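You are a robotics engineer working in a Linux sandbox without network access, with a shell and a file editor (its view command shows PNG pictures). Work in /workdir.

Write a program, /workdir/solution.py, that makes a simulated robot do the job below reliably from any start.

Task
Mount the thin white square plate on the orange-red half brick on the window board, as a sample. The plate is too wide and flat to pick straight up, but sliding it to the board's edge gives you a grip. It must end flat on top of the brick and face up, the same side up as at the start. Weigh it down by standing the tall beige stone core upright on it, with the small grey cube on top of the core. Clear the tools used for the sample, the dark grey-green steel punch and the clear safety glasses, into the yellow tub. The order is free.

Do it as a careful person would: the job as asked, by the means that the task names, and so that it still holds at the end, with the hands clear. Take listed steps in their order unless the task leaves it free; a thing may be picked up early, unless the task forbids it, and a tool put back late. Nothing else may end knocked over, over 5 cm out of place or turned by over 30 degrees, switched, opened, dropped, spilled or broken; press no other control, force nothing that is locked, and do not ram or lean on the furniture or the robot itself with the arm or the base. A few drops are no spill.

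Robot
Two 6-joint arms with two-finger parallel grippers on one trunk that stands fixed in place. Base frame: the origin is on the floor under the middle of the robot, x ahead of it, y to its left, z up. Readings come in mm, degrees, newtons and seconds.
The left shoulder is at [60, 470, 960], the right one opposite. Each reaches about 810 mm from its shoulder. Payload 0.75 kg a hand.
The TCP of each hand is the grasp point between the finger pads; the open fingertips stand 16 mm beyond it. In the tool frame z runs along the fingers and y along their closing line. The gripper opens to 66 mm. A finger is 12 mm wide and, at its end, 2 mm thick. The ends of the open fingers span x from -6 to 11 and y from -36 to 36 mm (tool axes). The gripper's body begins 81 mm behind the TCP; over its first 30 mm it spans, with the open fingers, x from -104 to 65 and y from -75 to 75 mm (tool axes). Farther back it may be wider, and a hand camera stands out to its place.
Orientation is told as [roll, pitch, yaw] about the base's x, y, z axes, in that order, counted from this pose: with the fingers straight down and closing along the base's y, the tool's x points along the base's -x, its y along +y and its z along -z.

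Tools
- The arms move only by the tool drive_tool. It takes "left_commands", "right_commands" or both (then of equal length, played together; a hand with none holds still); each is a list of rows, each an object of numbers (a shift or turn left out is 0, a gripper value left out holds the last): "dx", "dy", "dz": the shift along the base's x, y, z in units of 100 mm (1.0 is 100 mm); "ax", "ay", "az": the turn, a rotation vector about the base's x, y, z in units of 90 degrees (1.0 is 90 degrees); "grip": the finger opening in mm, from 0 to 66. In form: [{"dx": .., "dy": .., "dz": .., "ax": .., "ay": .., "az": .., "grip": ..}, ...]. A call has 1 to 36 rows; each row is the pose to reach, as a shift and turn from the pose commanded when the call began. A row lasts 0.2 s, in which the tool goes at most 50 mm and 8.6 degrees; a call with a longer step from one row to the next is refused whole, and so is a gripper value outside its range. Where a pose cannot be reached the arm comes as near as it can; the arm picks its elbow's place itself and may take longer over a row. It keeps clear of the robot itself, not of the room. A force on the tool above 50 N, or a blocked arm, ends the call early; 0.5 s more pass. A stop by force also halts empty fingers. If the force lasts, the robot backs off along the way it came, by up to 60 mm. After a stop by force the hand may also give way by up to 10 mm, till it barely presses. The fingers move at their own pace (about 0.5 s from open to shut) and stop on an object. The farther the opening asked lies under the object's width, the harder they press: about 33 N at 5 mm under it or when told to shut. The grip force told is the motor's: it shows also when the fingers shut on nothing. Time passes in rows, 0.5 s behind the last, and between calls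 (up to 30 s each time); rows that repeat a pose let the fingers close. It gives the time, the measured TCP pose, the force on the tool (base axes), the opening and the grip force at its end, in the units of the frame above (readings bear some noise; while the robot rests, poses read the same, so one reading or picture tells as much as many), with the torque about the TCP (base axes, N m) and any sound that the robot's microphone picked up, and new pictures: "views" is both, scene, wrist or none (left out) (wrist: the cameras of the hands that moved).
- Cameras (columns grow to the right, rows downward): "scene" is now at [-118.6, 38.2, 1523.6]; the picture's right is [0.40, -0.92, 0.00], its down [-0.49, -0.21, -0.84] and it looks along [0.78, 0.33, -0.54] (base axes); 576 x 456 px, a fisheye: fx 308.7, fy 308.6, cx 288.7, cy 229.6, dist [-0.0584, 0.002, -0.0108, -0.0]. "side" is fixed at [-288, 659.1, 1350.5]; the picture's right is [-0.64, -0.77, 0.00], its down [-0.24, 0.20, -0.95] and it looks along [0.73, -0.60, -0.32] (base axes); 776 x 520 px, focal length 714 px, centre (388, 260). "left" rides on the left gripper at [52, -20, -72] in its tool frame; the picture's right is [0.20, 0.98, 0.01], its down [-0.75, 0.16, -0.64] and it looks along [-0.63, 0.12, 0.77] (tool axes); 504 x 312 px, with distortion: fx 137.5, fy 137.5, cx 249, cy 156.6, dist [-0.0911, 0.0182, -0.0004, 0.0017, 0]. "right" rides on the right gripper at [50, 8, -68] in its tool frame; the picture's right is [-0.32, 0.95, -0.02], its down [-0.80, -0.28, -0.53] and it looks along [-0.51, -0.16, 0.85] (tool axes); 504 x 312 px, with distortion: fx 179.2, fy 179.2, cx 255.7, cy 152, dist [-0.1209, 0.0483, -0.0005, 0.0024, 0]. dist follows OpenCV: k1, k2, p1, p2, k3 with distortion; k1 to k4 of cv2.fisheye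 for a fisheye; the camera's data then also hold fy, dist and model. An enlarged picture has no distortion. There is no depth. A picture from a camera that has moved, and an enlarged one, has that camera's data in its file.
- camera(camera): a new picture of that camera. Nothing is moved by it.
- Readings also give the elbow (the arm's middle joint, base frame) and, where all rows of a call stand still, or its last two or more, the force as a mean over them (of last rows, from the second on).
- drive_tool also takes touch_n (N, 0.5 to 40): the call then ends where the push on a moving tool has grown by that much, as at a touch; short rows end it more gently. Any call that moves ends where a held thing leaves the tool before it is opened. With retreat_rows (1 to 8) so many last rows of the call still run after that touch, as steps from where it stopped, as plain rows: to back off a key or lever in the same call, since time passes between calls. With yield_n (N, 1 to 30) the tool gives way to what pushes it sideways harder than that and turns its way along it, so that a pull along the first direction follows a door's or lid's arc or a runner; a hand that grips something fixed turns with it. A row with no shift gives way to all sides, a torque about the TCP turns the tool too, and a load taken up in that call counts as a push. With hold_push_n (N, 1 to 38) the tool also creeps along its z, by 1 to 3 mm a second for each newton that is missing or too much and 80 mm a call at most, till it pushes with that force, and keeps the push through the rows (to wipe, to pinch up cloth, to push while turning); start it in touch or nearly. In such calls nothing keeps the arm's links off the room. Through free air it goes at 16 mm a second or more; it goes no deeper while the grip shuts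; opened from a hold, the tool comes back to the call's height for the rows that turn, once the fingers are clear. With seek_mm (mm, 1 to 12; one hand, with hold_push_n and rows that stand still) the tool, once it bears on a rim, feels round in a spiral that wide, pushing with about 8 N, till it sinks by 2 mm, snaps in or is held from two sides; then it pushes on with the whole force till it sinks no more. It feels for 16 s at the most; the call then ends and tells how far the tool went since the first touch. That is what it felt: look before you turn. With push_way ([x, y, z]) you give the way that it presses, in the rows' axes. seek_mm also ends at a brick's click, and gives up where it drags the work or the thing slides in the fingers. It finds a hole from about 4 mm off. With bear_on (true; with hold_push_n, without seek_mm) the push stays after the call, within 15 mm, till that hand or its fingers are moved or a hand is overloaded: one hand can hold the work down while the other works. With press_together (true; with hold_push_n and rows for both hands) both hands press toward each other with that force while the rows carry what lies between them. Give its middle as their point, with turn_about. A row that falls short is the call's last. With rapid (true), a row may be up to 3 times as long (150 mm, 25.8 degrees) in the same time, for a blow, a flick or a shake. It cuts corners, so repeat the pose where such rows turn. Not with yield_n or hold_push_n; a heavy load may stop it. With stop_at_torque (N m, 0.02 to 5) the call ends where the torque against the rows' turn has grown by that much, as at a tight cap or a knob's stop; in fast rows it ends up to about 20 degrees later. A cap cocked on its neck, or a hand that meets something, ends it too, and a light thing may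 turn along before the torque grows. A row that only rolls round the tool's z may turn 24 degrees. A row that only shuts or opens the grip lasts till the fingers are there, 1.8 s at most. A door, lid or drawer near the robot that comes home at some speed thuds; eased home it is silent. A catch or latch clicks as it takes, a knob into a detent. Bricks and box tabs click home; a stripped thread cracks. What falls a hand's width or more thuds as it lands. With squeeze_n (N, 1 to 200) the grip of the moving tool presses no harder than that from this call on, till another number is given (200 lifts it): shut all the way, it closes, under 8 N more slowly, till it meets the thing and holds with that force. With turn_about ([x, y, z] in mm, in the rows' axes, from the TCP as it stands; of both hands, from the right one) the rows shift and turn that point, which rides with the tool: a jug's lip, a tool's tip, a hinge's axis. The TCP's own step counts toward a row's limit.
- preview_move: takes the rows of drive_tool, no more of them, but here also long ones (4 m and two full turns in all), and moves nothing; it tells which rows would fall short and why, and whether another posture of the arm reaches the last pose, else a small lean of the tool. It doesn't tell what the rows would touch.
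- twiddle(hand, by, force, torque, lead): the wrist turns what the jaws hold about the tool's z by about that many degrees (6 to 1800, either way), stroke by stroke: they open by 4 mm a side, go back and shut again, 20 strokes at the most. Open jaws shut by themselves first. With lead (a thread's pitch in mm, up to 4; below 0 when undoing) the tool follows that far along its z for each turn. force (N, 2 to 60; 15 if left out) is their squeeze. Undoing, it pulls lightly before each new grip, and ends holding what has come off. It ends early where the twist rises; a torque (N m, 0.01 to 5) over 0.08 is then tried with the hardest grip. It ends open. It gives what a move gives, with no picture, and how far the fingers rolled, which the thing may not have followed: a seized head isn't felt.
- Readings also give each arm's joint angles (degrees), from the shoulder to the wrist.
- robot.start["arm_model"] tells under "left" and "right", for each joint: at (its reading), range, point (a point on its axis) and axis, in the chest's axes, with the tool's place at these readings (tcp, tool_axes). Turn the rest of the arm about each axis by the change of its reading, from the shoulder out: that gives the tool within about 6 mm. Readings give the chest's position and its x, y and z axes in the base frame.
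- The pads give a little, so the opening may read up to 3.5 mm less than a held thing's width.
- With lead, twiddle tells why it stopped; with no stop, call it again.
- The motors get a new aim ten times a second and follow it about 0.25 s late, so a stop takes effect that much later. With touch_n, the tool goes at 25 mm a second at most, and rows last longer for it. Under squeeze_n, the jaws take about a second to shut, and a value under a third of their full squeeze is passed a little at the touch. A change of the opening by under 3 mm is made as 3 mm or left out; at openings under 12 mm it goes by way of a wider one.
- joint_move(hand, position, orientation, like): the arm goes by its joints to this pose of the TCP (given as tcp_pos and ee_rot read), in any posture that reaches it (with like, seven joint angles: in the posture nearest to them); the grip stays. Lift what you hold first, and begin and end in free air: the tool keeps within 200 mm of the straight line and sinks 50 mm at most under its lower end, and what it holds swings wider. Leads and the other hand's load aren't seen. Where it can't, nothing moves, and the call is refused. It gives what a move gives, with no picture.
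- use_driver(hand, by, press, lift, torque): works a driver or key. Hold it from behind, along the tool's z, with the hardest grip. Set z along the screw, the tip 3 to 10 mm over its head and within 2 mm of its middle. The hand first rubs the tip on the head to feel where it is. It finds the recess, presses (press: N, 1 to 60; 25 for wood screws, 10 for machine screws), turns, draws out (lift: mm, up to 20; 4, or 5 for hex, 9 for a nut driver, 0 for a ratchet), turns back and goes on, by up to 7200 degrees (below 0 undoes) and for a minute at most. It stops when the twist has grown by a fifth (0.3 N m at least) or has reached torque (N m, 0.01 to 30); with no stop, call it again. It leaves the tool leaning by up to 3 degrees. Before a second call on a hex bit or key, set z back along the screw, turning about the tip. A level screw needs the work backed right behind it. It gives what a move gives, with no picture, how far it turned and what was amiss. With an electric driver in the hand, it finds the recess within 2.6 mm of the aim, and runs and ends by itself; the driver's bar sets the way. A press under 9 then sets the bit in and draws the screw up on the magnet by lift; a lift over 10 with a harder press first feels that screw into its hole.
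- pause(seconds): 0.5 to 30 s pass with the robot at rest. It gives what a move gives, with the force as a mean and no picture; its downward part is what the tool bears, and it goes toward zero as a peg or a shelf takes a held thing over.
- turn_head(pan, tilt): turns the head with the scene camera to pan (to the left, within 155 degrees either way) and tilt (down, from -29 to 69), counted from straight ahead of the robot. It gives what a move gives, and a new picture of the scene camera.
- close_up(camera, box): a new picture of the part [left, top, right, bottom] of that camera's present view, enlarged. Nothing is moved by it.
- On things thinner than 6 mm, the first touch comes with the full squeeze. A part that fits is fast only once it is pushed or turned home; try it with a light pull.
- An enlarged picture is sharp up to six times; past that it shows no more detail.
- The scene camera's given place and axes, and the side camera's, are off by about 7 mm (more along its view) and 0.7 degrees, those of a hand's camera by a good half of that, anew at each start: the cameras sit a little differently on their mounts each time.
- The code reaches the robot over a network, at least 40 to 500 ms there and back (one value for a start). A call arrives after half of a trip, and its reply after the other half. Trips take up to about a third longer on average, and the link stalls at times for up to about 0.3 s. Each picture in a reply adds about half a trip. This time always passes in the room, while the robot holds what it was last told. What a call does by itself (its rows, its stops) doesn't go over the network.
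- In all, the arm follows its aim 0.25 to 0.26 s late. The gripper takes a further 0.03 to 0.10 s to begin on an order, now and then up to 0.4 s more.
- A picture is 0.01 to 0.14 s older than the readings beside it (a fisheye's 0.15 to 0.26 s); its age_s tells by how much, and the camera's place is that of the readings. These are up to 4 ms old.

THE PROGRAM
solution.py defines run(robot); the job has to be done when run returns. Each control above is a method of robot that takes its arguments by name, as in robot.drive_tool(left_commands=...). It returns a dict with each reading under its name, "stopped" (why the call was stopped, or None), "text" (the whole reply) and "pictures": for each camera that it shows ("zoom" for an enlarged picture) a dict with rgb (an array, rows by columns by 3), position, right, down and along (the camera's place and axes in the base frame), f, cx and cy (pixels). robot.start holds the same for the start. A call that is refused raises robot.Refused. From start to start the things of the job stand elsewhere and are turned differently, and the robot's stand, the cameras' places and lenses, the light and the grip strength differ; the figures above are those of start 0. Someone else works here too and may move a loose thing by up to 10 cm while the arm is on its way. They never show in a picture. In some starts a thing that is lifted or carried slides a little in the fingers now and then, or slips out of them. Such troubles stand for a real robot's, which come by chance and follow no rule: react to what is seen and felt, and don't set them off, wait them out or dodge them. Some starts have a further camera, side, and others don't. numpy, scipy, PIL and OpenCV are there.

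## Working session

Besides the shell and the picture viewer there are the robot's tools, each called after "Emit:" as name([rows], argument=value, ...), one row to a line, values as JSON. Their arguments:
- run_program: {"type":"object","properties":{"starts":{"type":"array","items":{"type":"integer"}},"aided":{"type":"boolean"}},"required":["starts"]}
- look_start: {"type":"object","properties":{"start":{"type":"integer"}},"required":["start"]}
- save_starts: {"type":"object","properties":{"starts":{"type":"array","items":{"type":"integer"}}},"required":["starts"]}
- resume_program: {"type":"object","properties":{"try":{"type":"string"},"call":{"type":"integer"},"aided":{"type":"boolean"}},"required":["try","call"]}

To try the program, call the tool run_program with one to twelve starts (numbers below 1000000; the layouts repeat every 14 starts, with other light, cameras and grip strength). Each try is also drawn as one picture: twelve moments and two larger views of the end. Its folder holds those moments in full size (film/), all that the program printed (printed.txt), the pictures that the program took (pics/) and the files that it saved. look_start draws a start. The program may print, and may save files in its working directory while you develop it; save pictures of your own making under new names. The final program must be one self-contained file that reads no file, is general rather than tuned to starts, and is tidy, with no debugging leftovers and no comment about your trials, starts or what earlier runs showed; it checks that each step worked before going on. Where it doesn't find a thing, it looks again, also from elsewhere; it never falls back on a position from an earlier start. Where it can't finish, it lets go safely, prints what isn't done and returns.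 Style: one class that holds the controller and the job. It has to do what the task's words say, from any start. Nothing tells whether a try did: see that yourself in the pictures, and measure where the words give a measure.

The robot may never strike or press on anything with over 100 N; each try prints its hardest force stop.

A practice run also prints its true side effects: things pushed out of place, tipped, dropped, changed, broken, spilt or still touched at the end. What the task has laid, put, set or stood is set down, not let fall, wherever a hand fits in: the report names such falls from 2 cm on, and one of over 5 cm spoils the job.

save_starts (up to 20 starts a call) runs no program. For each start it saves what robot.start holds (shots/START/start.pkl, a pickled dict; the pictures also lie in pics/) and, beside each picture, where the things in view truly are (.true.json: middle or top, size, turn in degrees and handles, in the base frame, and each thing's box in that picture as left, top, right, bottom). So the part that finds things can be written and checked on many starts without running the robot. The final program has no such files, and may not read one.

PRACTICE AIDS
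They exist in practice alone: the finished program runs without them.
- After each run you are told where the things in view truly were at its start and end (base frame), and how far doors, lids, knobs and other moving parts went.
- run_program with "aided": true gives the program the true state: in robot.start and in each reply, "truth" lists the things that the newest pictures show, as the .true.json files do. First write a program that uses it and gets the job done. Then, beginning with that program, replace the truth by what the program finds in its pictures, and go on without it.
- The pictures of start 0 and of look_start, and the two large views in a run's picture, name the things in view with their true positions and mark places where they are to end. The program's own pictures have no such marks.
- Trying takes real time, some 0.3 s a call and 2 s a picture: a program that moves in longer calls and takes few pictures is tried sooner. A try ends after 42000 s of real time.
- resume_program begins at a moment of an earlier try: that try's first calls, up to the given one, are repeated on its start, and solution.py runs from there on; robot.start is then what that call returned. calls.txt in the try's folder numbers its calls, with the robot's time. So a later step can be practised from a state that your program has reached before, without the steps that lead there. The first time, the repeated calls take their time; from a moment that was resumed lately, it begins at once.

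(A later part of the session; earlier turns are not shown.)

```bash
cd /workdir && cat src/p4_calib.py src/p5_find.py
```

```text
    # ---------------------------------------------------------------- the board and the calibration

    def find_board(self, view):
        """Sets the board's frame by its white front face, a bright line that ends at the corner."""
        level = self.shift(z=self.board[Z, 3])
        xs, ys = np.arange(150, 520), np.arange(-540, 620, 2)
        plan, seen = self.plan_view(view, level, xs, ys)
        light = cv2.blur(self.log_image(plan, 1).mean(2), (3, 1))
        step = np.roll(light, 2, 0) - np.roll(light, -2, 0)
        band = cv2.blur(light, (1, 5))
        ridge = np.roll(band, 4, 0) - np.maximum(np.roll(band, -5, 0), np.roll(band, 16, 0))
        ridge = np.clip(ridge, 0, 0.3) * cv2.erode(seen.astype(np.uint8), np.ones((41, 3)))
        columns = np.arange(len(ys))
        slopes, starts = self.combinations(np.arange(-0.3, 0.3, 0.004), np.arange(30, len(xs) - 30, 2))
        lines = np.clip(starts[:, None] + np.outer(slopes, ys), 8, len(xs) - 9).astype(int)
        rows = lines[ridge[lines, columns].sum(1).argmax()]
        bright = ridge[rows, columns] > 0.4 * np.percentile(ridge[rows, columns], 70)
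        end = np.cumsum(bright - 0.6).argmin()
        bright[:end] = False
        if bright.sum() < 200:
            raise self.Setback("the board's edge isn't to be seen")
        rows = rows - 6 + step[rows + np.arange(-6, 7)[:, None], columns].argmax(0)
        points = np.float32(np.c_[ys, xs[rows]][bright])
        run, rise, y, x = cv2.fitLine(points, cv2.DIST_HUBER, 0, 0.01, 0.001).ravel()
        self.board = (self.shift(x + (ys[end] - y) * rise / run, ys[end]) @ level
                      @ self.turn(Z, -np.degrees(np.arctan(rise / run))))

    def board_plan(self, view):
        return self.plan_view(view, self.board, np.arange(BOARD_DEPTH), np.arange(*WORK_SPAN))

    def grain(self, view):
        """The speckles of the board as seen from above, and where the view shows them."""
        plan, seen = self.board_plan(view)
        image = self.log_image(plan, 1.3)
        image = np.dstack([image.mean(2), image[..., 0] - image[..., 2]])
        return np.tanh((image - cv2.GaussianBlur(image, (0, 0), 6)) / 0.08) * seen[..., None], seen

    def match_grain(self, view, scene, reach, half=16):
        """Pixels of a hand's view and of the scene view that show the same spots of the board."""
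        grain, seen = self.grain(view)
        reference = np.pad(self.grain(scene)[0], ((reach, reach), (reach, reach), (0, 0)))
        size, pairs = 2 * half + 1, []
        for i, j in itertools.product(*[range(0, length - size, 16) for length in seen.shape]):
            if not seen[i:i + size, j:j + size].all():
                continue
            scores = cv2.matchTemplate(reference[i:i + size + 2 * reach, j:j + size + 2 * reach],
                                       grain[i:i + size, j:j + size], cv2.TM_CCOEFF_NORMED)
            _, best, _, (b, a) = cv2.minMaxLoc(scores)
            if best < 0.5 or not (0 < a < 2 * reach and 0 < b < 2 * reach):
                continue
            before, after = scores[[a - 1, a], [b, b - 1]], scores[[a + 1, a], [b, b + 1]]
            peak = (a, b) + (before - after) / (2 * (before + after - 2 * best) - 1e-9)
            scores[max(a - 4, 0):a + 5, max(b - 4, 0):b + 5] = -1
            if scores.max() < best - 0.12:
                pairs.append([(i, j), (i, j) + peak - reach])
        if len(pairs) < 12:
            return None
        pairs = np.swapaxes(pairs, 0, 1) + (half, half + WORK_SPAN[0])
        _, agree = cv2.findHomography(*pairs, cv2.RANSAC, 0.5 + reach / 14)
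        if agree is None or agree.sum() < 12:
            return None
        pairs = pairs[:, agree.ravel() > 0][:, ::int(agree.sum()) // 60 + 1]
        spots = self.apply(self.board, np.pad(pairs, ((0, 0), (0, 0), (0, 1))))
        return view, self.project(view, spots[0]), self.project(scene, spots[1])

    def adjust(self, scene, matches):
        """Fits the errors of the arms and the cameras' mounts, and the board's height, to matched spots."""
        def small_pose(values):
            return self.make_pose(values[:3], Rotation.from_rotvec(values[3:] / 10, degrees=True))

        def residuals(values):
            self.board[Z, 3] = USUAL_BOARD_HEIGHT + 15 * values[0]
            self.mount_errors["scene"] = small_pose(7 * values[1:7])
            for hand, own in zip(SIDES, values[7:].reshape(2, 3, 6)):
                shoulder = self.shift(*SHOULDERS[hand])
                self.joint_errors[hand], self.mount_errors[hand] = 2 * own[0], small_pose(4 * own[1])
                self.base_errors[hand] = shoulder @ small_pose(4 * own[2]) @ np.linalg.inv(shoulder)
            misses = [self.project(view, self.unproject(scene, spots, self.board[Z, 3])) - pixels
                      for view, pixels, spots in matches]
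            return np.r_[1.5 * np.concatenate(misses).ravel(), values]

        residuals(least_squares(residuals, np.zeros(43), loss="soft_l1", max_nfev=15).x)

    def hand_pose(self, position, bearing, lean, spin=0.0):
        """Tool poses with the fingers leaning from straight down toward a bearing."""
        return position @ self.turn(Z, bearing) @ self.turn(Y, 180 - lean) @ self.turn(Z, spin)

    def outlooks(self, hand, count):
        """Clear postures, as unlike as can be, from which a hand's camera looks at the board."""
        ranges = np.array([(150, 700), (-100, 100), (-20, 65), (-130, 130), (260, 400)])
        y, bearing, lean, spin, distance = np.random.default_rng(0).uniform(*ranges.T, (12000, 5)).T
        poses = self.hand_pose(self.board @ self.shift(BOARD_DEPTH / 2, y), bearing, lean, spin)
        sight = self.mounts[hand] @ self.turn(X, -6) @ self.shift(z=distance)
        joints = self.joints_for(hand, poses @ self.shift(*-sight[:, :3, 3].T))
        merit = -(poses @ sight)[:, Z, Z] - 0.5
        usable = (self.leeway(hand, joints) > 10) & (merit > 0.1)
        usable[usable] = self.clearance(hand, joints[usable]) > 35
        joints, merit, chosen = joints[usable], merit[usable], [self.joints(hand)]
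        for _ in range(min(count, len(joints))):
            novelty = np.linalg.norm((joints[:, None] - chosen) * JOINT_LEVERS, axis=-1).min(1)
            chosen.append(joints[np.argmax(novelty * np.sqrt(merit))])
        tour = [chosen.pop(0)]
        while chosen:
            tour.append(chosen.pop(np.abs(np.array(chosen) - tour[-1]).max(1).argmin()))
        return [self.tool_pose(hand, posture) for posture in tour[1:]]

    def views_from_hands(self, count):
        views = []
        for hand in self.hands:
            for pose in self.outlooks(hand, count):
                self.travel(hand, pose)
                views.append(self.hand_view(hand))
            self.rest(hand)
        return views

    def calibrate(self):
        """Finds the board, and the true places of cameras and hands from their views of it."""
        for hand in SIDES:
            self.draw_back(hand)
        self.reading = self.robot.turn_head(pan=10, tilt=48)
        self.head_picture = self.reading["pictures"]["scene"]
        scene = self.scene_view(self.apply(self.board, self.corners((210, -480, 0), (620, 620, 150))))
        self.find_board(scene)
        views = self.views_from_hands(8)
        for reach in (50, 10, 6):
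            matches = [self.match_grain(view, scene, reach) for view in views]
            matches = [match for match in matches if match]
            if len(matches) < 3:
                raise self.Setback("the hands' cameras don't make out the board")
            self.adjust(scene, matches)
            self.find_board(scene)
        for camera in {"scene"} | {view["camera"] for view in views}:
            plans = [self.board_plan(view) for view in views + [scene] if view["camera"] == camera]
            self.board_colours[camera] = np.median(
                np.vstack([self.log_image(plan, 1)[seen] for plan, seen in plans]), 0)
        self.hands = [hand for hand in SIDES if sum(view["camera"] == hand for view, _, _ in matches) > 2]

    # ---------------------------------------------------------------- finding things

    def convex_parts(self, name):
        half = np.array(SIZES[name]) / 2
        if name == "tub":
            return [self.rod((0, 0, -half[Z]), (0, 0, half[Z]), TUB_FOOT_RADIUS, half[X], 48)]
        if name == "core":
            return [self.rod((0, 0, -half[Z]), (0, 0, half[Z]), half[X], sides=32)]
        if name == "punch":
            return [self.rod((-50, 0, 0), (78, 0, 0), 12, sides=6),
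                    self.rod((-91, 0, 0), (-52, 0, 0), 2.5, 11, 6),
                    self.rod((82, 0, 0), (91, 0, 0), 11, sides=6)]
        if name == "glasses":
            bow = [(-66, -2), (-40, -16.5), (40, -16.5), (66, -2)]
            wires = [(2.2, [(x, y, 16) for x, y in bow]),
                     (2.2, [(66, -2, 15), (-30, 15, 0.5), (-50, 17, -17)]),
                     (2.2, [(-66, -2, 15), (30, 9.5, 1.5), (50, 11.5, -16)]),
                     (0.4, [(-66, -2, 13)] + [(x, y, -18.5) for x, y in bow] + [(66, -2, 13)])]
            return [self.rod(a, b, radius) for radius, line in wires for a, b in zip(line, line[1:])]
        bevel = {"brick": 4, "plate": 1}.get(name, 0)
        return [np.vstack([self.corners(-inner, inner) for inner in half - bevel * (1 - np.eye(3))])]

    def edge_model(self, name):
        """Points on a thing's edges, each with the edge's direction and its two faces' normals."""
        samples = []
        for part in self.convex_parts(name):
            hull = ConvexHull(part)
            for face, neighbours in enumerate(hull.neighbors):
                for corner, other in enumerate(neighbours):
                    normals = hull.equations[[face, other], :3]
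                    start, end = part[np.delete(hull.simplices[face], corner)]
                    length = np.linalg.norm(end - start)
                    if face < other and normals[0] @ normals[1] < 0.9999:
                        count = int(length / (1.5 if name == "punch" and length < 60 else 4))
                        samples += [(start + (end - start) * (i + 0.5) / count,
                                     (end - start) / length, *normals) for i in range(count)]
        return np.swapaxes(samples, 0, 1)

    def outline(self, name, pose, view):
        """The edge points that a view would show of a thing, their direction bins, inner points."""
        points, directions, first, second = self.edge_models[name]
        to_eye = (np.linalg.inv(pose) @ self.camera_pose(view))[:3, 3] - points
        facing = (first * to_eye).sum(1) > 0, (second * to_eye).sum(1) > 0
        sharp = ((first * second).sum(1) < 0.3) & (name != "glasses")
        shown = (facing[0] != facing[1]) | (facing[0] & sharp)
        if name == "punch":
            shown[sharp] = np.where(np.abs(first[:, X]) < 0.9, *facing)[sharp]
        edge = self.apply(pose, points[shown])
        step = self.project(view, edge + directions[shown] @ pose[:3, :3].T) - self.project(view, edge)
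        bins = np.round(np.arctan2(step[:, 1], step[:, 0]) / np.pi * EDGE_BINS).astype(int)
        inner = np.transpose(self.combinations(*[(-0.3, 0, 0.3)] * 3)) * SIZES[name]
        if name == "glasses":
            inner[:, Y] = -16.5
        if name == "punch":
            inner = inner * (1.05, 1, 1) + (14, 0, 0)
        return edge, bins % EDGE_BINS, self.apply(pose, inner)

    @staticmethod
    def log_image(rgb, blur):
        return np.log(cv2.GaussianBlur(rgb.astype(np.float32), (0, 0), blur) + 8)

    def edge_maps(self, view):
        """For each direction, how clearly a straight edge runs through each pixel, from 0 to 1."""
        if "edges" not in view:
            image = self.log_image(view["rgb"], 0.6)
            image = 2 * image - image.mean(2, keepdims=True)
            rows, columns = np.mgrid[-8:9, -8:9]
            maps = []
            for angle in np.arange(EDGE_BINS) * np.pi / EDGE_BINS:
                along = columns * np.cos(angle) + rows * np.sin(angle)
                across = rows * np.cos(angle) - columns * np.sin(angle)
                halves = []
                for middle in (-3.5, 3.5):
                    kernel = across * np.exp(-across ** 2 / 1.6 - (along - middle) ** 2 / 8)
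                    kernel -= np.abs(kernel) * kernel.sum() / np.abs(kernel).sum()
                    halves.append(cv2.filter2D(image, -1, 2 * kernel / np.abs(kernel).sum()))
                maps.append(np.sqrt(np.maximum(np.einsum("ijk,ijk->ij", *halves) / 3, 0)))
            maps = np.maximum(np.array(maps) - 0.7 * np.roll(maps, EDGE_BINS // 2, 0), 0)
            view["edges"] = maps / (maps + 0.1)
        return view["edges"]

    def evidence(self, name, view, hidden):
        """Edge maps and the thing's colour map; hidden pixels speak neither for nor against it."""
        image = self.log_image(view["rgb"], 1.5) - self.board_colours[view["camera"]]
        usual, spread = np.float32(COLOURS[name])
        tones = cv2.transform(image, np.array([(1, -1, 0), (0, -1, 1), (0, 1, 0)]))
        colour = 1 / (1 + (((tones - usual) / spread) ** 2).mean(2) ** 2)
        if name == "punch":
            green = np.uint8(np.clip(128 - 500 * (tones[..., 0] + tones[..., 1]), 0, 255))
            excess = cv2.blur(np.float32(green), (5, 5)) - cv2.medianBlur(green, 151)
            colour = np.sqrt(colour) * np.clip((excess - 8) / 22, 0, 1)
        maps = np.concatenate([self.edge_maps(view), colour[None]], dtype=np.float32)
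        seen = cv2.erode((view["seen"] & ~hidden).astype(np.uint8), np.ones((5, 5)), borderValue=0) > 0
        maps[:-1, ~seen], maps[-1, ~seen] = UNSEEN, 0.5
        return view, maps, seen

    def rate(self, name, pose, offsets, evidence, most=200):
        """How well the pictures bear out the thing at a pose, shifted by each of the offsets."""
        pose, offsets = self.shift(*offsets.mean(0)) @ pose, offsets - offsets.mean(0)
        total = 0
        for view, maps, _ in evidence:
            edge, bins, inner = self.outline(name, pose, view)
            every = len(edge) // most + 1
            edge, bins, inner = edge[::every], bins[::every], inner[::2]
            camera = view["lens"] @ np.linalg.inv(self.camera_pose(view))[:3]
            base = np.float32(np.vstack([edge, inner]) @ camera[:, :3].T + camera[:, 3]).T
            u, v, depth = base[:, None] + np.float32(camera[:, :3] @ offsets.T)[:, :, None]
            depth = np.maximum(depth, 1)
            columns = np.clip(u / depth + 0.5, 0, maps.shape[2] - 1).astype(np.int32)
            rows = np.clip(v / depth + 0.5, 0, maps.shape[1] - 1).astype(np.int32)
            layers = np.r_[bins, np.full(len(inner), EDGE_BINS)].astype(np.int32)
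            values = maps.take((layers * maps.shape[1] + rows) * maps.shape[2] + columns)
            total += values[:, :len(edge)].mean(1) * (0.3 + 0.7 * values[:, len(edge):].mean(1))
        return total / len(evidence)

    def refine(self, name, pose, evidence, frame, steps=(1.5, 0.4)):
        """The best pose nearby, shifted in the frame's x and y and turned about its z."""
        radius = np.linalg.norm(SIZES[name]) / 2
        for step in steps:
            offsets = np.transpose(self.combinations(*[np.arange(-4, 5) * step] * 2)) @ frame[:3, :2].T
            turned = self.turned(name, pose, frame, np.degrees(np.arange(-3, 4) * step / radius))
            scores = np.array([self.rate(name, each, offsets, evidence) for each in turned])
            i, j = np.unravel_index(scores.argmax(), scores.shape)
            pose = self.shift(*offsets[j]) @ turned[i]
        return scores.max(), pose

    @staticmethod
    def turned(name, pose, frame, angles):
        """A thing's pose turned on the spot about the frame's z, unless that changes nothing."""
        if name in ("tub", "core") and abs(pose[:3, Z] @ frame[:3, Z]) > 0.99:
            return pose[None]
        poses = np.tile(pose, (len(angles), 1, 1))
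        turns = Rotation.from_rotvec(np.outer(angles, frame[:3, Z]), degrees=True)
        poses[:, :3, :3] = turns.as_matrix() @ pose[:3, :3]
        return poses

    def search(self, name, pose, evidence, frame, reach, swing):
        """The best score and pose within reach along the frame's x and y, and swing about its z."""
        coarse = [(view, np.array([cv2.dilate(layer, np.ones((5, 5))) for layer in maps]), seen)
                  for view, maps, seen in evidence]
        y, x = self.combinations(*[np.arange(-far, far + 1, 4) for far in reach[::-1]])
        offsets = np.c_[x, y] @ frame[:3, :2].T
        count = int(np.radians(swing) * np.linalg.norm(SIZES[name]) / 10) + 1
        turned = self.turned(name, pose, frame, np.linspace(-swing, swing, 2 * count + 1))
        strips = np.array_split(offsets, int(reach[1] / 80) + 1)
        scores = np.array([np.concatenate([self.rate(name, each, strip, coarse, 50) for strip in strips])
                           for each in turned])
        best_turn, best = scores.argmax(0), scores.max(0)
        found = []
        while len(found) < 4 + 2 * len(strips) and best.max() > 0.7 * scores.max():
            j = best.argmax()
            guess = self.shift(*offsets[j]) @ turned[best_turn[j]]
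            guesses = self.turned(name, guess, frame, (0, 180) if swing >= 180 else (0,))
            found += [self.refine(name, each, evidence, frame, (1.5,)) for each in guesses]
            best[np.linalg.norm(offsets - offsets[j], axis=1) < 9] = 0
        return self.refine(name, max(found, key=lambda each: each[0])[1], evidence, frame, (1.0, 0.3))

    def height_of(self, name, pose):
        """How far a thing's middle is above its lowest point."""
        return -(np.vstack(self.convex_parts(name)) @ pose[..., Z, :3, None]).min((-2, -1))

    def top_of(self, name):
        """A level frame in the middle of a thing's top."""
        pose = self.things[name]
        return self.shift(*pose[:3, 3]) @ self.shift(z=self.height_of(name, pose))

    def on_board(self, pose):
        return (np.linalg.inv(self.board) @ pose)[..., :3, 3]

    def hidden_by(self, view, things):
        blocks = [self.apply(pose, np.vstack(self.convex_parts(name))) for name, pose in things.items()]
        return self.covered(view, blocks, 1)

    def find(self, name, views, found):
        """The best score and pose of a thing anywhere on the board or on its support."""
        evidence = [self.evidence(name, view, self.hidden_by(view, found)) for view in views]
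        middle = self.board @ self.shift(BOARD_DEPTH / 2, np.mean(WORK_SPAN))
        reach, results = (BOARD_DEPTH / 2, np.ptp(WORK_SPAN) / 2 - 30), []
        support = found.get(SUPPORTS.get(name))
        if support is not None:
            rise = self.height_of(SUPPORTS[name], support) + SIZES[name][Z] / 2
            bare = [self.evidence(name, view, np.zeros_like(view["seen"])) for view in views]
            score, pose = self.search(name, self.shift(*support[:3, 3]) @ self.shift(z=rise), bare,
                                      self.board, (36, 36), SWINGS[name])
            if name == "plate" or self.on_board(support)[Z] > self.height_of(SUPPORTS[name], support) + 20:
                results.append((0.85 * score, pose))
        for roll in ROLLS.get(name, (0,)):
            attitude = self.turn(X, roll)
            pose = middle @ self.shift(z=self.height_of(name, attitude)) @ attitude
            results.append(self.search(name, pose, evidence, self.board, reach, SWINGS[name]))
            if max(score for score, _ in results) > 1.4 * GOOD_SCORE:
                break
        return max(results, key=lambda result: result[0])

    def evidence_near(self, name, pose, views):
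        """Evidence for a thing near a pose, hidden where other things are nearer to the camera."""
        loads = {held: self.tool(hand) @ at for hand, (held, at) in self.held.items()}
        others = {other: at for other, at in {**self.things, **loads}.items() if other != name}
        evidence = []
        for view in views:
            eye = self.camera_pose(view)
            nearer = {other: at for other, at in others.items()
                      if np.linalg.norm((at - eye)[:3, 3]) < np.linalg.norm((pose - eye)[:3, 3])}
            evidence.append(self.evidence(name, view, self.hidden_by(view, nearer)))
        return evidence

    def confirm(self, name, pose, evidence):
        """Each view's score for what it shows of a thing near a pose; the last clear view's fit."""
        scores, best = [], pose
        for view, maps, seen in evidence:
            score, fitted = self.refine(name, pose, [(view, maps, seen)], self.board)
            pixels = self.project(view, self.outline(name, fitted, view)[0])
            columns, rows = np.clip(pixels, 0, np.array(seen.shape[::-1]) - 1).astype(int).T
            share = seen[rows, columns].mean()
            scores.append((score - 0.65 * UNSEEN * (1 - share)) / max(share, 0.4))
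            best = fitted if scores[-1] > FAIR_SCORE else best
        return np.array(scores), best

    def board_view(self):
        space = self.corners((-60, WORK_SPAN[0], 0), (BOARD_DEPTH, WORK_SPAN[1], 260))
        return self.scene_view(self.apply(self.board, space))

    def locate(self, name, views, found):
        """The best score and pose of a thing: where it was last, or anywhere else."""
        score, pose = self.find(name, views, found)
        options = [(score, pose)]
        for guess in [pose] * (len(views) > 1) + [self.things.get(name)] * (name in self.things):
            scores, fitted = self.confirm(name, guess, self.evidence_near(name, guess, views))
            options.append((scores.max(), fitted))
        return max(options, key=lambda option: option[0])

    def survey(self):
        """Finds all things outside the tub, with the arms at rest; if need be, from the hands."""
        for hand in SIDES:
            self.rest(hand)
        views, found = [self.board_view()], {}
        for name in SIZES:
            score, pose = self.locate(name, views[:1], found)
            if score < GOOD_SCORE and name not in self.cleared:
                views += [] if views[1:] else self.views_from_hands(2)
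                score, pose = self.locate(name, views, found)
            if score > (1.15 * GOOD_SCORE if name in self.cleared else FAIR_SCORE):
                found[name] = pose
                self.cleared.pop(name, None)
        self.things = found

    def relocate(self, name, views, doubt=True):
        """Finds a thing again near its last place. Tells whether the views show it clearly."""
        evidence = self.evidence_near(name, self.things[name], views)
        scores, pose = self.confirm(name, self.things[name], evidence)
        if doubt or scores.max() < GOOD_SCORE:
            rival = self.search(name, pose, evidence, self.board, (110, 110), SWINGS[name])[1]
            rival_scores, rival = self.confirm(name, rival, evidence)
            if (np.linalg.norm((rival - pose)[:3, 3]) > 6 and rival_scores.max() > GOOD_SCORE
                    and rival_scores.sum() > 1.15 * scores.sum()):
                scores, pose = rival_scores, rival
        self.things[name] = pose
        return scores.max() > FAIR_SCORE

    def look_again(self, name, views):
        """Finds a thing exactly, and whatever else the head's view shows to have been moved."""
        for other in set(self.things) - {name}:
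            self.relocate(other, [view for view in views if view["camera"] == "scene"], doubt=False)
        if name in self.things and not self.relocate(name, views):
            raise self.Setback(f"the {name} isn't where it was")

    def refit_load(self, hand, views):
        """Finds how the held thing has slid or swung between the pads."""
        name, in_hand = self.held[hand]
        tool = self.tool(hand)
        evidence = self.evidence_near(name, tool @ in_hand, views)
        pads = tool @ self.turn(X, 90)
        score, pose = self.refine(name, tool @ in_hand, evidence, pads, (0.8, 0.3))
        rival_score, rival = self.search(name, tool @ in_hand, evidence, pads, (24, 24), 30)
        self.held[hand] = name, np.linalg.inv(tool) @ (rival if rival_score > 1.2 * score else pose)
```

```bash
cd /workdir && cat src/p6_plan.py src/p7_job.py
```

```text
    # ---------------------------------------------------------------- choosing grips and places

    def effort(self, hand, poses, opening, touching, lift=0, back=0, least=1):
        """How awkward tool poses are, with the ways up and back from them; infinite if impossible."""
        stages = [poses] + [self.shift(z=lift * share) @ poses for share in (0.5, 1) if lift]
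        stages += [poses @ self.shift(z=-back * share) for share in (0.5, 1) if back]
        joints = self.joints_for(hand, np.array(stages))
        leeway = self.leeway(hand, joints).min(0)
        room = np.where((leeway > 4 + least) & (np.ptp(joints, axis=0).max(-1) < 75), 40.0, -40)
        for stage in joints:
            free = room > least
            if free.any():
                room[free] = np.minimum(room[free], self.clearance(hand, stage[free], opening, touching))
        stretch = np.maximum(65 - joints[0, :, 2], 0) / 15
        costs = 80 / np.maximum(room + 4, 1) + 30 / np.maximum(leeway, 1) + stretch ** 2
        return np.where(room > least, costs, np.inf)

    @staticmethod
    def heading(vector):
        return np.degrees(np.arctan2(vector[..., Y], vector[..., X]))

    def grips(self, name):
        """Tool poses for gripping a thing as it lies, and how little each is liked."""
        pose = self.things[name]
        if name == "plate":
            return self.plate_grips(pose)
        if name == "core" and abs(pose[Z, Z]) > 0.9:
            bearings, leans, tip_height = np.arange(0, 360, 10), np.arange(0, 81, 10), 98
        elif name == "cube":
            bearings = self.heading(pose[:, X]) + np.arange(0, 360, 90)
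            leans, tip_height = np.arange(-30, 61, 5), 11
        else:
            bearings = self.heading(pose[:, Z if name == "core" else X]) + np.array([0, 180])
            leans, tip_height = np.arange(-40, 41, 5), 2.5 if name == "punch" else 7
        spots = {"punch": (12,), "glasses": (-27, 27)}.get(name, (0,))
        bearing, lean, spot = self.combinations(bearings, leans, spots)
        sine = np.sin(np.radians(lean))
        tips = self.shift(*(pose @ self.shift(spot))[:, :3, 3].T)
        tips[:, Z, 3] += tip_height + 5 * np.abs(sine) - self.height_of(name, pose)
        tips = tips @ self.turn(Z, bearing) @ self.shift(0 if name in TOOLS else 14 * sine)
        grips = self.hand_pose(tips, 0, lean) @ self.shift(-PAD_X, 0, -FINGERTIP)
        return grips, np.abs(np.abs(lean) - 30) / (6 if name in TOOLS else 25)

    def plate_grips(self, plate):
        """Grips on the plate's overhang. The lower finger passes under it, short of the board."""
        slant, pitch, spin = self.combinations(np.arange(-55, 56, 5), np.arange(2, 33, 3), (-90, 90))
        bearing = self.heading(self.board[:, X]) + slant
        askew = np.radians((bearing - self.heading(plate[:, X]) + 45) % 90 - 45)
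        rim, slope = SIZES["plate"][X] / 2 / np.cos(askew), np.radians(slant)
        free = (self.on_board(plate)[X] + 5 + 5 * np.abs(np.sin(slope))) / np.cos(slope)
        depth = np.minimum(rim - free, 28)
        rise = FULL_OPENING / 2 - 7 - depth * np.sin(np.radians(pitch))
        rise = np.minimum(rise, 6 + 70 * np.sin(np.radians(pitch)))
        underside = self.shift(*plate[:2, 3], self.board[Z, 3])
        grips = (underside @ self.turn(Z, bearing) @ self.shift(depth - rim) @ self.turn(Y, pitch)
                 @ self.shift(z=rise) @ self.turn(Y, 90) @ self.turn(Z, spin)
                 @ self.shift(-PAD_X, 0, -FINGERTIP))
        usable = depth > 14 + 6 * np.abs(askew)
        return grips[usable], (pitch / 4 + (28 - depth) ** 2 / 25)[usable]

    def in_hand(self, name, grip, pose):
        """A thing's pose in the tool's frame once the fingers have closed on it."""
        if name == "plate":
            bearing, pitch = self.heading(grip[:, Z]), -np.degrees(np.arcsin(grip[Z, Z]))
            rim = self.shift(*pose[:3, 3]) @ self.turn(Z, bearing) @ self.shift(-46, 0, -4)
            pose = rim @ self.turn(Y, pitch) @ np.linalg.inv(rim) @ pose
        in_hand = np.linalg.inv(grip) @ pose
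        in_hand[Y, 3] = 0
        return in_hand

    def places(self, name, in_hand, target):
        """Tool poses for setting a held thing on or in a target, and how little each is liked."""
        if name == "plate" and target == "brick":
            return self.places_on_brick(in_hand)
        if name == "plate":
            return self.last_grip[None], np.zeros(1)
        if target == "tub":
            poses, costs = self.places_in_tub(name)
            return poses @ np.linalg.inv(in_hand), costs
        spots, costs = self.free_spots(name) if target == "board" else (self.top_of(target)[None], np.zeros(1))
        if target == "plate":
            spots[0, :2, 3] = (spots[0] + self.things["brick"])[:2, 3] / 2
        rolls = {"core": (0, 180), "glasses": ROLLS["glasses"]}.get(name, (0,))
        spot, bearing, roll = self.combinations(range(len(spots)), np.arange(0, 360, 10), rolls)
        attitudes = self.turn(Z, bearing) @ self.turn(X, roll)
        poses = spots[spot] @ self.shift(z=self.height_of(name, attitudes)) @ attitudes
        return poses @ np.linalg.inv(in_hand), costs[spot]

    def free_spots(self, name):
        """A few roomy spots of the board that both hands get at, and how little each is liked."""
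        x, y = self.combinations(np.arange(70, 170, 30), np.arange(240, 600, 30))
        spots = self.board @ self.shift(x, y)
        room = self.gap(spots, np.array([(0, 0, 5)]), self.obstacles(("board", name)), 160)
        room -= max(SIZES[name][:2]) / 2
        costs = np.hypot(x - RELAY_SPOT[X], y - RELAY_SPOT[Y]) / 50 + 200 / np.maximum(room, 5)
        best = np.argsort(costs)[:3]
        return spots[best], costs[best]

    def places_in_tub(self, name):
        """Poses in which a tool stands aslant in the tub, or nearly, and how little each is liked."""
        floor = self.shift(*self.things["tub"][:2, 3], self.board[Z, 3] + TUB_WALL)
        if name not in self.tub_places:
            crowded = bool(self.cleared)
            ranges = np.array([(0, 360), (48, 74), (-20, 34), (-28, 28), (-24, 24), (-8, 26)])
            ranges[3:] *= crowded
            samples = np.random.default_rng(0).uniform(*ranges.T, (24000 if crowded else 2000, 6))
            bearing, slant, ahead, aside, roll, short = samples.T
            short = np.maximum(short, 0)
            attitudes = (self.turn(Y, -slant) @ self.turn(X, roll)
                         @ self.turn(Z, 180 * np.arange(len(samples))))
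            poses = (self.turn(Z, bearing) @ self.shift(ahead, aside, short + self.height_of(name, attitudes))
                     @ attitudes)
            fits = self.room_on_way_down(name, floor @ poses, ("board", name), 100, 4) > 4
            self.tub_places[name] = poses[fits], (slant / 5 + np.abs(roll) / 12 + short / 3)[fits]
        return floor @ self.tub_places[name][0], self.tub_places[name][1]

    def room_on_way_down(self, name, poses, touching, lift, least):
        """The room round a thing that is lowered to each pose; exact only above the least."""
        room, obstacles = np.full(len(poses), 40.0), self.obstacles(touching)
        for height in np.arange(0, lift + 1, 20):
            free = room > least
            gaps = self.gap(self.shift(z=height) @ poses[free], self.thing_points(name), obstacles)
            room[free] = np.minimum(room[free], gaps)
        return room

    def places_on_brick(self, in_hand):
        """Poses that lay the plate's far rim on the brick while the lower finger stays beside it."""
        brick, top = self.things["brick"], self.top_of("brick")

        def outside(frames, points):
            local = self.apply(np.linalg.inv(brick) @ frames, points)
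            return (np.abs(local[..., :2]) - np.array(SIZES["brick"][:2]) / 2).max(-1)

        bearing, pitch = self.combinations(np.arange(-120, 121, 6), np.arange(0, 19, 3))
        shorts = np.arange(0, 40, 2)[:, None]
        poses = self.turn(Z, bearing) @ self.turn(Y, 90 + pitch) @ self.turn(Z, 90 * np.sign(in_hand[Y, Z]))
        middles = (top @ self.turn(Z, bearing) @ self.shift(-shorts))[..., :3, 3]
        poses = self.shift(*np.moveaxis(middles - (poses @ in_hand)[:, :3, 3], -1, 0)) @ poses
        tips = [(PAD_X + x, 0, FINGERTIP) for x in (-6, 0, 6)]
        margin = -outside(poses @ in_hand, [(0, 0, 0)])[..., 0]
        rank = np.cumsum(outside(poses, tips).min(-1) > 3.5, 0)
        usable = np.isin(rank, (1, 4, 7)) & (margin > 10)
        poses, costs = poses[usable], (pitch / 4 + shorts / 8 + 60 / np.maximum(margin, 1))[usable]
        low = -np.array(SIZES["plate"]) / 2
        underside = self.surface_points(self.corners(low, low * (-1, -1, 1)), 6)[::2]
        heights = self.apply(poses @ in_hand, underside)[..., Z]
        lowest = np.where(outside(poses @ in_hand, underside) < 0, heights, np.inf).min(1)
        poses[:, Z, 3] += top[Z, 3] - lowest
        gets_free = heights.max(1) - lowest < FULL_OPENING / 2 - 9
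        return poses[gets_free], costs[gets_free]

    @staticmethod
    def lift_for(target):
        """How far above its place a thing is brought before it is lowered."""
        return SIZES["tub"][Z] + 15 if target == "tub" else 30

    def best_place(self, hand, name, in_hand, target, near, least=1):
        """The least cost among tool poses for setting a thing down, and that pose.

        Once the hand is there, with no room to spare asked for, staying near counts for more.
        """
        poses, costs = self.places(name, in_hand, target)
        if not len(poses):
            return np.inf, None
        below = {"tub": (), "plate": ("plate", "brick")}.get(target, (target,))
        touching, lift = ("board", name, *below), self.lift_for(target)
        costs = costs + self.effort(hand, poses, GRIPS[name][0], touching, lift,
                                    0 if target == "tub" else 60, least)
        poses, costs = poses[np.isfinite(costs)], costs[np.isfinite(costs)]
        if not len(poses):
            return np.inf, None
        room = self.room_on_way_down(name, poses @ in_hand, touching, lift, least)
        costs += np.where(room > least, 40 / np.maximum(room + 4, 1), np.inf)
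        way = (self.joints_for(hand, self.shift(z=lift) @ poses) - near) * JOINT_LEVERS
        costs += np.sqrt(np.linalg.norm(way, axis=1)) / 8
        return costs.min(), poses[costs.argmin()]

    def best_grip(self, name, pose, grips, target):
        """The cost, hand and tool pose of the grip that best serves to pick and place a thing."""
        options, best = [], (np.inf, None, None)
        for hand in self.hands if len(grips[0]) else ():
            costs = grips[1] + self.effort(hand, grips[0], GRIPS[name][0], ("board", name), 40, 60)
            options += [(costs[i], hand, grips[0][i]) for i in np.argsort(costs)[:120]]
        placing = []
        for cost, hand, grip in sorted(options, key=lambda option: option[0]):
            if cost + 0.7 * min(placing, default=0) < best[0]:
                more = self.best_place(hand, name, self.in_hand(name, grip, pose), target,
                                       self.joints_for(hand, grip))[0]
                placing += [more] if np.isfinite(more) else []
                best = (cost + more, hand, grip) if cost + more < best[0] else best
        return best

    def way_to_edge(self):
        """Two shifts of the plate, past the other things, to where its overhang is easy to grip."""
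        plate = self.things["plate"]
        start = self.on_board(plate)[:2]

        def moved(spots):
            return self.shift(*((spots - start) @ self.board[:2, :2].T).T) @ plate

        xs, ys = np.arange(0, BOARD_DEPTH, 3), np.arange(0, WORK_SPAN[1], 3)
        gaps = self.gap(moved(np.transpose(self.combinations(xs, ys))), self.thing_points("plate")[::3],
                        self.obstacles(("board", "table", "plate"))).reshape(len(xs), len(ys))

        def toil(begin, end):
            cells = np.clip(np.linspace(begin, end, 40) / 3 + 0.5, 0, np.array(gaps.shape) - 1).astype(int)
            crowding = 400 / np.maximum(gaps[cells[..., X], cells[..., Y]], 1) ** 2
            return np.linalg.norm(end - begin, axis=-1) * (1 + crowding.mean(0)) / 40

        vias, options = np.transpose(self.combinations(xs[9::4], ys[60::4])), []
        for end in np.transpose(self.combinations((13, 19), np.arange(210, 701, 25))):
            toils = toil(start, vias) + toil(vias, end)
            grips, costs = self.plate_grips(moved(end + (2, 0)))
            if toils.min() < 250 and len(grips):
                costs = [costs + self.effort(hand, grips, FULL_OPENING, ("board", "plate"), 40, 60)
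                         for hand in self.hands]
                toils += 80 / end[X]
                options.append((np.min(costs) + toils.min(), toils.min(), vias[toils.argmin()], end))
        best = np.inf, None
        for cost, toils, via, end in sorted(options, key=lambda option: option[0]):
            if cost + 20 < best[0]:
                there = moved(end + (2, 0))
                cost = toils + self.best_grip("plate", there, self.plate_grips(there), "brick")[0]
                best = (cost, [via, end]) if cost < best[0] else best
        if best[1] is None:
            raise self.Setback("the plate has no clear way to the edge")
        return (np.array(best[1]) - start) @ self.board[:2, :2].T

    def way_to_middle(self):
        """The shift that brings the plate as near to the brick's middle as the other things allow."""
        plate = self.things["plate"]
        shifts = np.linspace(0, self.things["brick"] - plate, 12)[:, :2, 3]
        room = self.gap(self.shift(*shifts.T) @ plate, self.thing_points("plate"),
                        self.obstacles(("board", "brick", "plate")))
        return shifts[int(np.cumprod(room >= min(room[0], 8)).sum()) - 1]

    def best_press(self, way, bias):
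        """The hand and tool pose for dragging the plate along shifts, with the fingertips on it."""
        bearing, lean = self.combinations(np.arange(0, 360, 15), (-20, 0, 12, 24, 36, 48))
        tips = self.top_of("plate") @ self.shift(*bias, 4.5 * np.abs(np.sin(np.radians(lean))))
        presses = self.hand_pose(tips, bearing, lean) @ self.shift(-PAD_X, 0, -FINGERTIP)
        corners, options = np.vstack([(0, 0), way]), []
        shifts = np.vstack([np.linspace(a, b, 6) for a, b in zip(corners, corners[1:])])
        for hand in self.hands:
            efforts = [self.effort(hand, self.shift(*shift) @ presses, DRAG_OPENING,
                                   ("board", "plate", "brick"), 40) for shift in shifts]
            joints = self.joints_for(hand, self.shift(*shifts.T)[:, None] @ presses)
            smooth = np.abs(np.diff(joints, axis=0)).max((0, 2)) < 40
            costs = np.where(smooth, np.abs(lean) / 24 + np.max(efforts, 0), np.inf)
            options.append((costs.min(), hand, presses[costs.argmin()]))
        cost, hand, press = min(options, key=lambda option: option[0])
        if np.isinf(cost):
            raise self.Setback("no hand gets at the plate")
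        return hand, press

    # ---------------------------------------------------------------- the job

    def approach(self, hand, name, pose, hover):
        """Goes near a thing and looks at it again. Gives the tool pose for where it really is."""
        planned = self.things[name]
        self.travel(hand, hover)
        self.look_again(name, [self.board_view(), self.hand_view(hand)])
        offset, turn = self.difference(planned, self.things[name])
        if np.linalg.norm(offset) > 10 or np.linalg.norm(turn) > 12:
            raise self.Setback(f"the {name} has been moved")
        pose = self.things[name] @ np.linalg.inv(planned) @ pose
        touching = "board", name, SUPPORTS.get(name)
        if self.clearance(hand, self.joints_for(hand, pose[None]), None, touching)[0] < -4:
            raise self.Setback(f"there is no room for the hand at the {name}")
        return pose

    def pick(self, name, hand, grip):
        opening, least_width, force = GRIPS[name]
        self.set_fingers(hand, opening)
        grip = self.approach(hand, name, grip, grip @ self.shift(z=-60))
        self.close_in(hand, grip @ self.shift(z=-np.array([48, 34, 12, 0])))
        self.last_grip = self.tool(hand)
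        self.set_fingers(hand, 0, squeeze_n=force)
        if self.opening(hand) < least_width:
            self.set_fingers(hand, opening)
            self.glide(hand, grip @ self.shift(z=-60))
            raise self.Setback(f"the fingers missed the {name}")
        self.held[hand] = name, self.in_hand(name, self.tool(hand), self.things.pop(name))
        self.glide(hand, self.shift(z=40) @ grip, learn=True)

    def put(self, hand, target):
        """Brings the held thing over its place, looks at both, sets it down and lets go."""
        name, above = self.held[hand][0], self.shift(z=self.lift_for(target))
        for looks in range(6):
            cost, pose = self.best_place(hand, *self.held[hand], target, self.goal(hand), least=-2)
            if np.isinf(cost) or looks == 5:
                raise self.Setback(f"the {name} can't be set down as it is held")
            if looks and self.miss(hand, above @ pose) < 16:
                break
            self.travel(hand, above @ pose)
            views = [self.board_view(), self.hand_view(hand)]
            self.refit_load(hand, views)
            self.look_again(target, views[::-1])
        if target == "tub":
            self.glide(hand, self.shift(z=-10) @ above @ pose)
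            self.feel(hand, pose, 40 if self.cleared else 15, 40)
        else:
            self.feel(hand, pose)
        self.let_go(hand, target)

    def let_go(self, hand, target):
        """Opens the fingers and draws them away."""
        name, in_hand = self.held[hand]
        pose = self.resting_pose(name, self.tool(hand) @ in_hand, target)
        aim = self.tool_pose(hand, self.goal(hand))
        self.set_fingers(hand, GRIPS[name][0])
        del self.held[hand]
        if target == "tub":
            self.cleared[name] = pose
            self.glide(hand, self.shift(z=self.lift_for(target)) @ aim, 16, learn=True)
        else:
            self.things[name] = pose
            self.glide(hand, aim @ self.shift(z=-60), learn=True)

    def resting_pose(self, name, pose, target):
        """Where a thing that is let go comes to rest; in the tub, counted from the tub's middle."""
        attitude = self.turn(Z, self.heading(pose[:, X]))
        if target == "tub":
            attitude = attitude @ self.turn(Y, -np.sign(pose[Z, X]) * TUB_SLANTS[name])
            return self.shift(z=self.height_of(name, attitude) + TUB_WALL - SIZES["tub"][Z] / 2) @ attitude
        floor = self.board if target == "board" else self.top_of(target)
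        return self.shift(*pose[:2, 3], floor[Z, 3] + SIZES[name][Z] / 2) @ attitude

    def drag_plate(self, way, bias):
        """Slides the plate by the shifts of a way, pressing on it a little off its middle."""
        hand, press = self.best_press(way, bias)
        self.set_fingers(hand, DRAG_OPENING)
        press = self.approach(hand, "plate", press, self.shift(z=40) @ press)
        aim = self.feel(hand, press) @ self.shift(z=(self.tool(hand) - press)[Z, 3]) @ press
        stops = [aim] + [self.shift(*shift) @ aim for shift in way]
        path = np.vstack([self.line(a, b) for a, b in zip(stops, stops[1:])])
        path = self.shift(z=-self.overtravel(hand, path, DRAG_FORCE)) @ path
        self.glide(hand, path[0])
        self.follow(hand, self.joints_for(hand, path), 10)
        self.glide(hand, self.shift(z=40) @ stops[-1], learn=True)

    def is_done(self, name):
        if name in TOOLS:
            return name in self.cleared
        support = SUPPORTS[name]
        if not {name, support} <= set(self.things) or (support in SUPPORTS and not self.is_done(support)):
            return False
        x, y, z = (self.things[name] - self.top_of(support))[:3, 3]
        return abs(z - SIZES[name][Z] / 2) < 3 and np.hypot(x, y) < min(SIZES[support][:2]) / 2

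    def advance(self, name):
        """Takes the next step toward having a thing where it belongs."""
        target = SUPPORTS.get(name, "tub")
        for needed in {name, target} - set(self.things):
            raise self.Setback(f"the {needed} isn't to be found")
        if name == "core" and self.nudges < 3 and np.linalg.norm(self.way_to_middle()) > 8:
            self.nudges += 1
            return self.drag_plate([self.way_to_middle()], self.way_to_middle() / 2)
        self.tub_places.clear()
        pose, grips = self.things[name], self.grips(name)
        _, hand, grip = self.best_grip(name, pose, grips, target)
        if hand is None and name == "plate":
            return self.drag_plate(self.way_to_edge(), 8 * self.board[:2, X])
        if hand is None:
            target = "board"
            _, hand, grip = self.best_grip(name, pose, grips, target)
        if hand is None:
            raise self.Setback(f"no hand gets at the {name}")
        self.pick(name, hand, grip)
        return self.put(hand, target)

    def recover(self):
        """Empties the hands after a setback: a load goes back on the board, or straight down."""
        for hand in list(self.held):
            name = self.held[hand][0]
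            for target in (SUPPORTS.get(name, "tub"), "board", "board"):
                if hand in self.held and self.opening(hand) >= GRIPS[name][1]:
                    self.attempt(self.put, hand, target)
            if hand in self.held and self.opening(hand) >= GRIPS[name][1]:
                self.attempt(self.feel, hand, self.tool(hand), 0, self.on_board(self.tool(hand))[Z])
            if self.held.pop(hand, None):
                self.attempt(self.set_fingers, hand, GRIPS[name][0])

    def attempt(self, action, *arguments):
        """Tells whether an action went through."""
        try:
            action(*arguments)
        except (self.Setback, self.robot.Refused) as setback:
            print(f"Setback: {setback}")
            return False
        return True

    def work(self):
        """Surveys the board and takes a step, till all is done or has failed too often."""
        tries = dict.fromkeys(ORDER, 0)
        for _ in range(40):
            if not self.attempt(self.survey):
                continue
            ready = [name for name in ORDER if not self.is_done(name) and tries[name] < MOST_TRIES
                     and (SUPPORTS.get(name) not in SUPPORTS or self.is_done(SUPPORTS[name]))]
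            if not ready:
                break
            name = min(ready, key=lambda name: tries[name] // 3)
            tries[name] += 1
            if not self.attempt(self.advance, name):
                self.recover()

    def run(self):
        if any(self.attempt(self.calibrate) for _ in range(3)):
            self.work()
        for hand in SIDES:
            self.attempt(self.rest, hand)
        undone = [name for name in ORDER if not self.is_done(name)]
        print(f"Not in place: {', '.join(undone)}." if undone else "The job is done.")


def run(robot):
    Job(robot).run()
```

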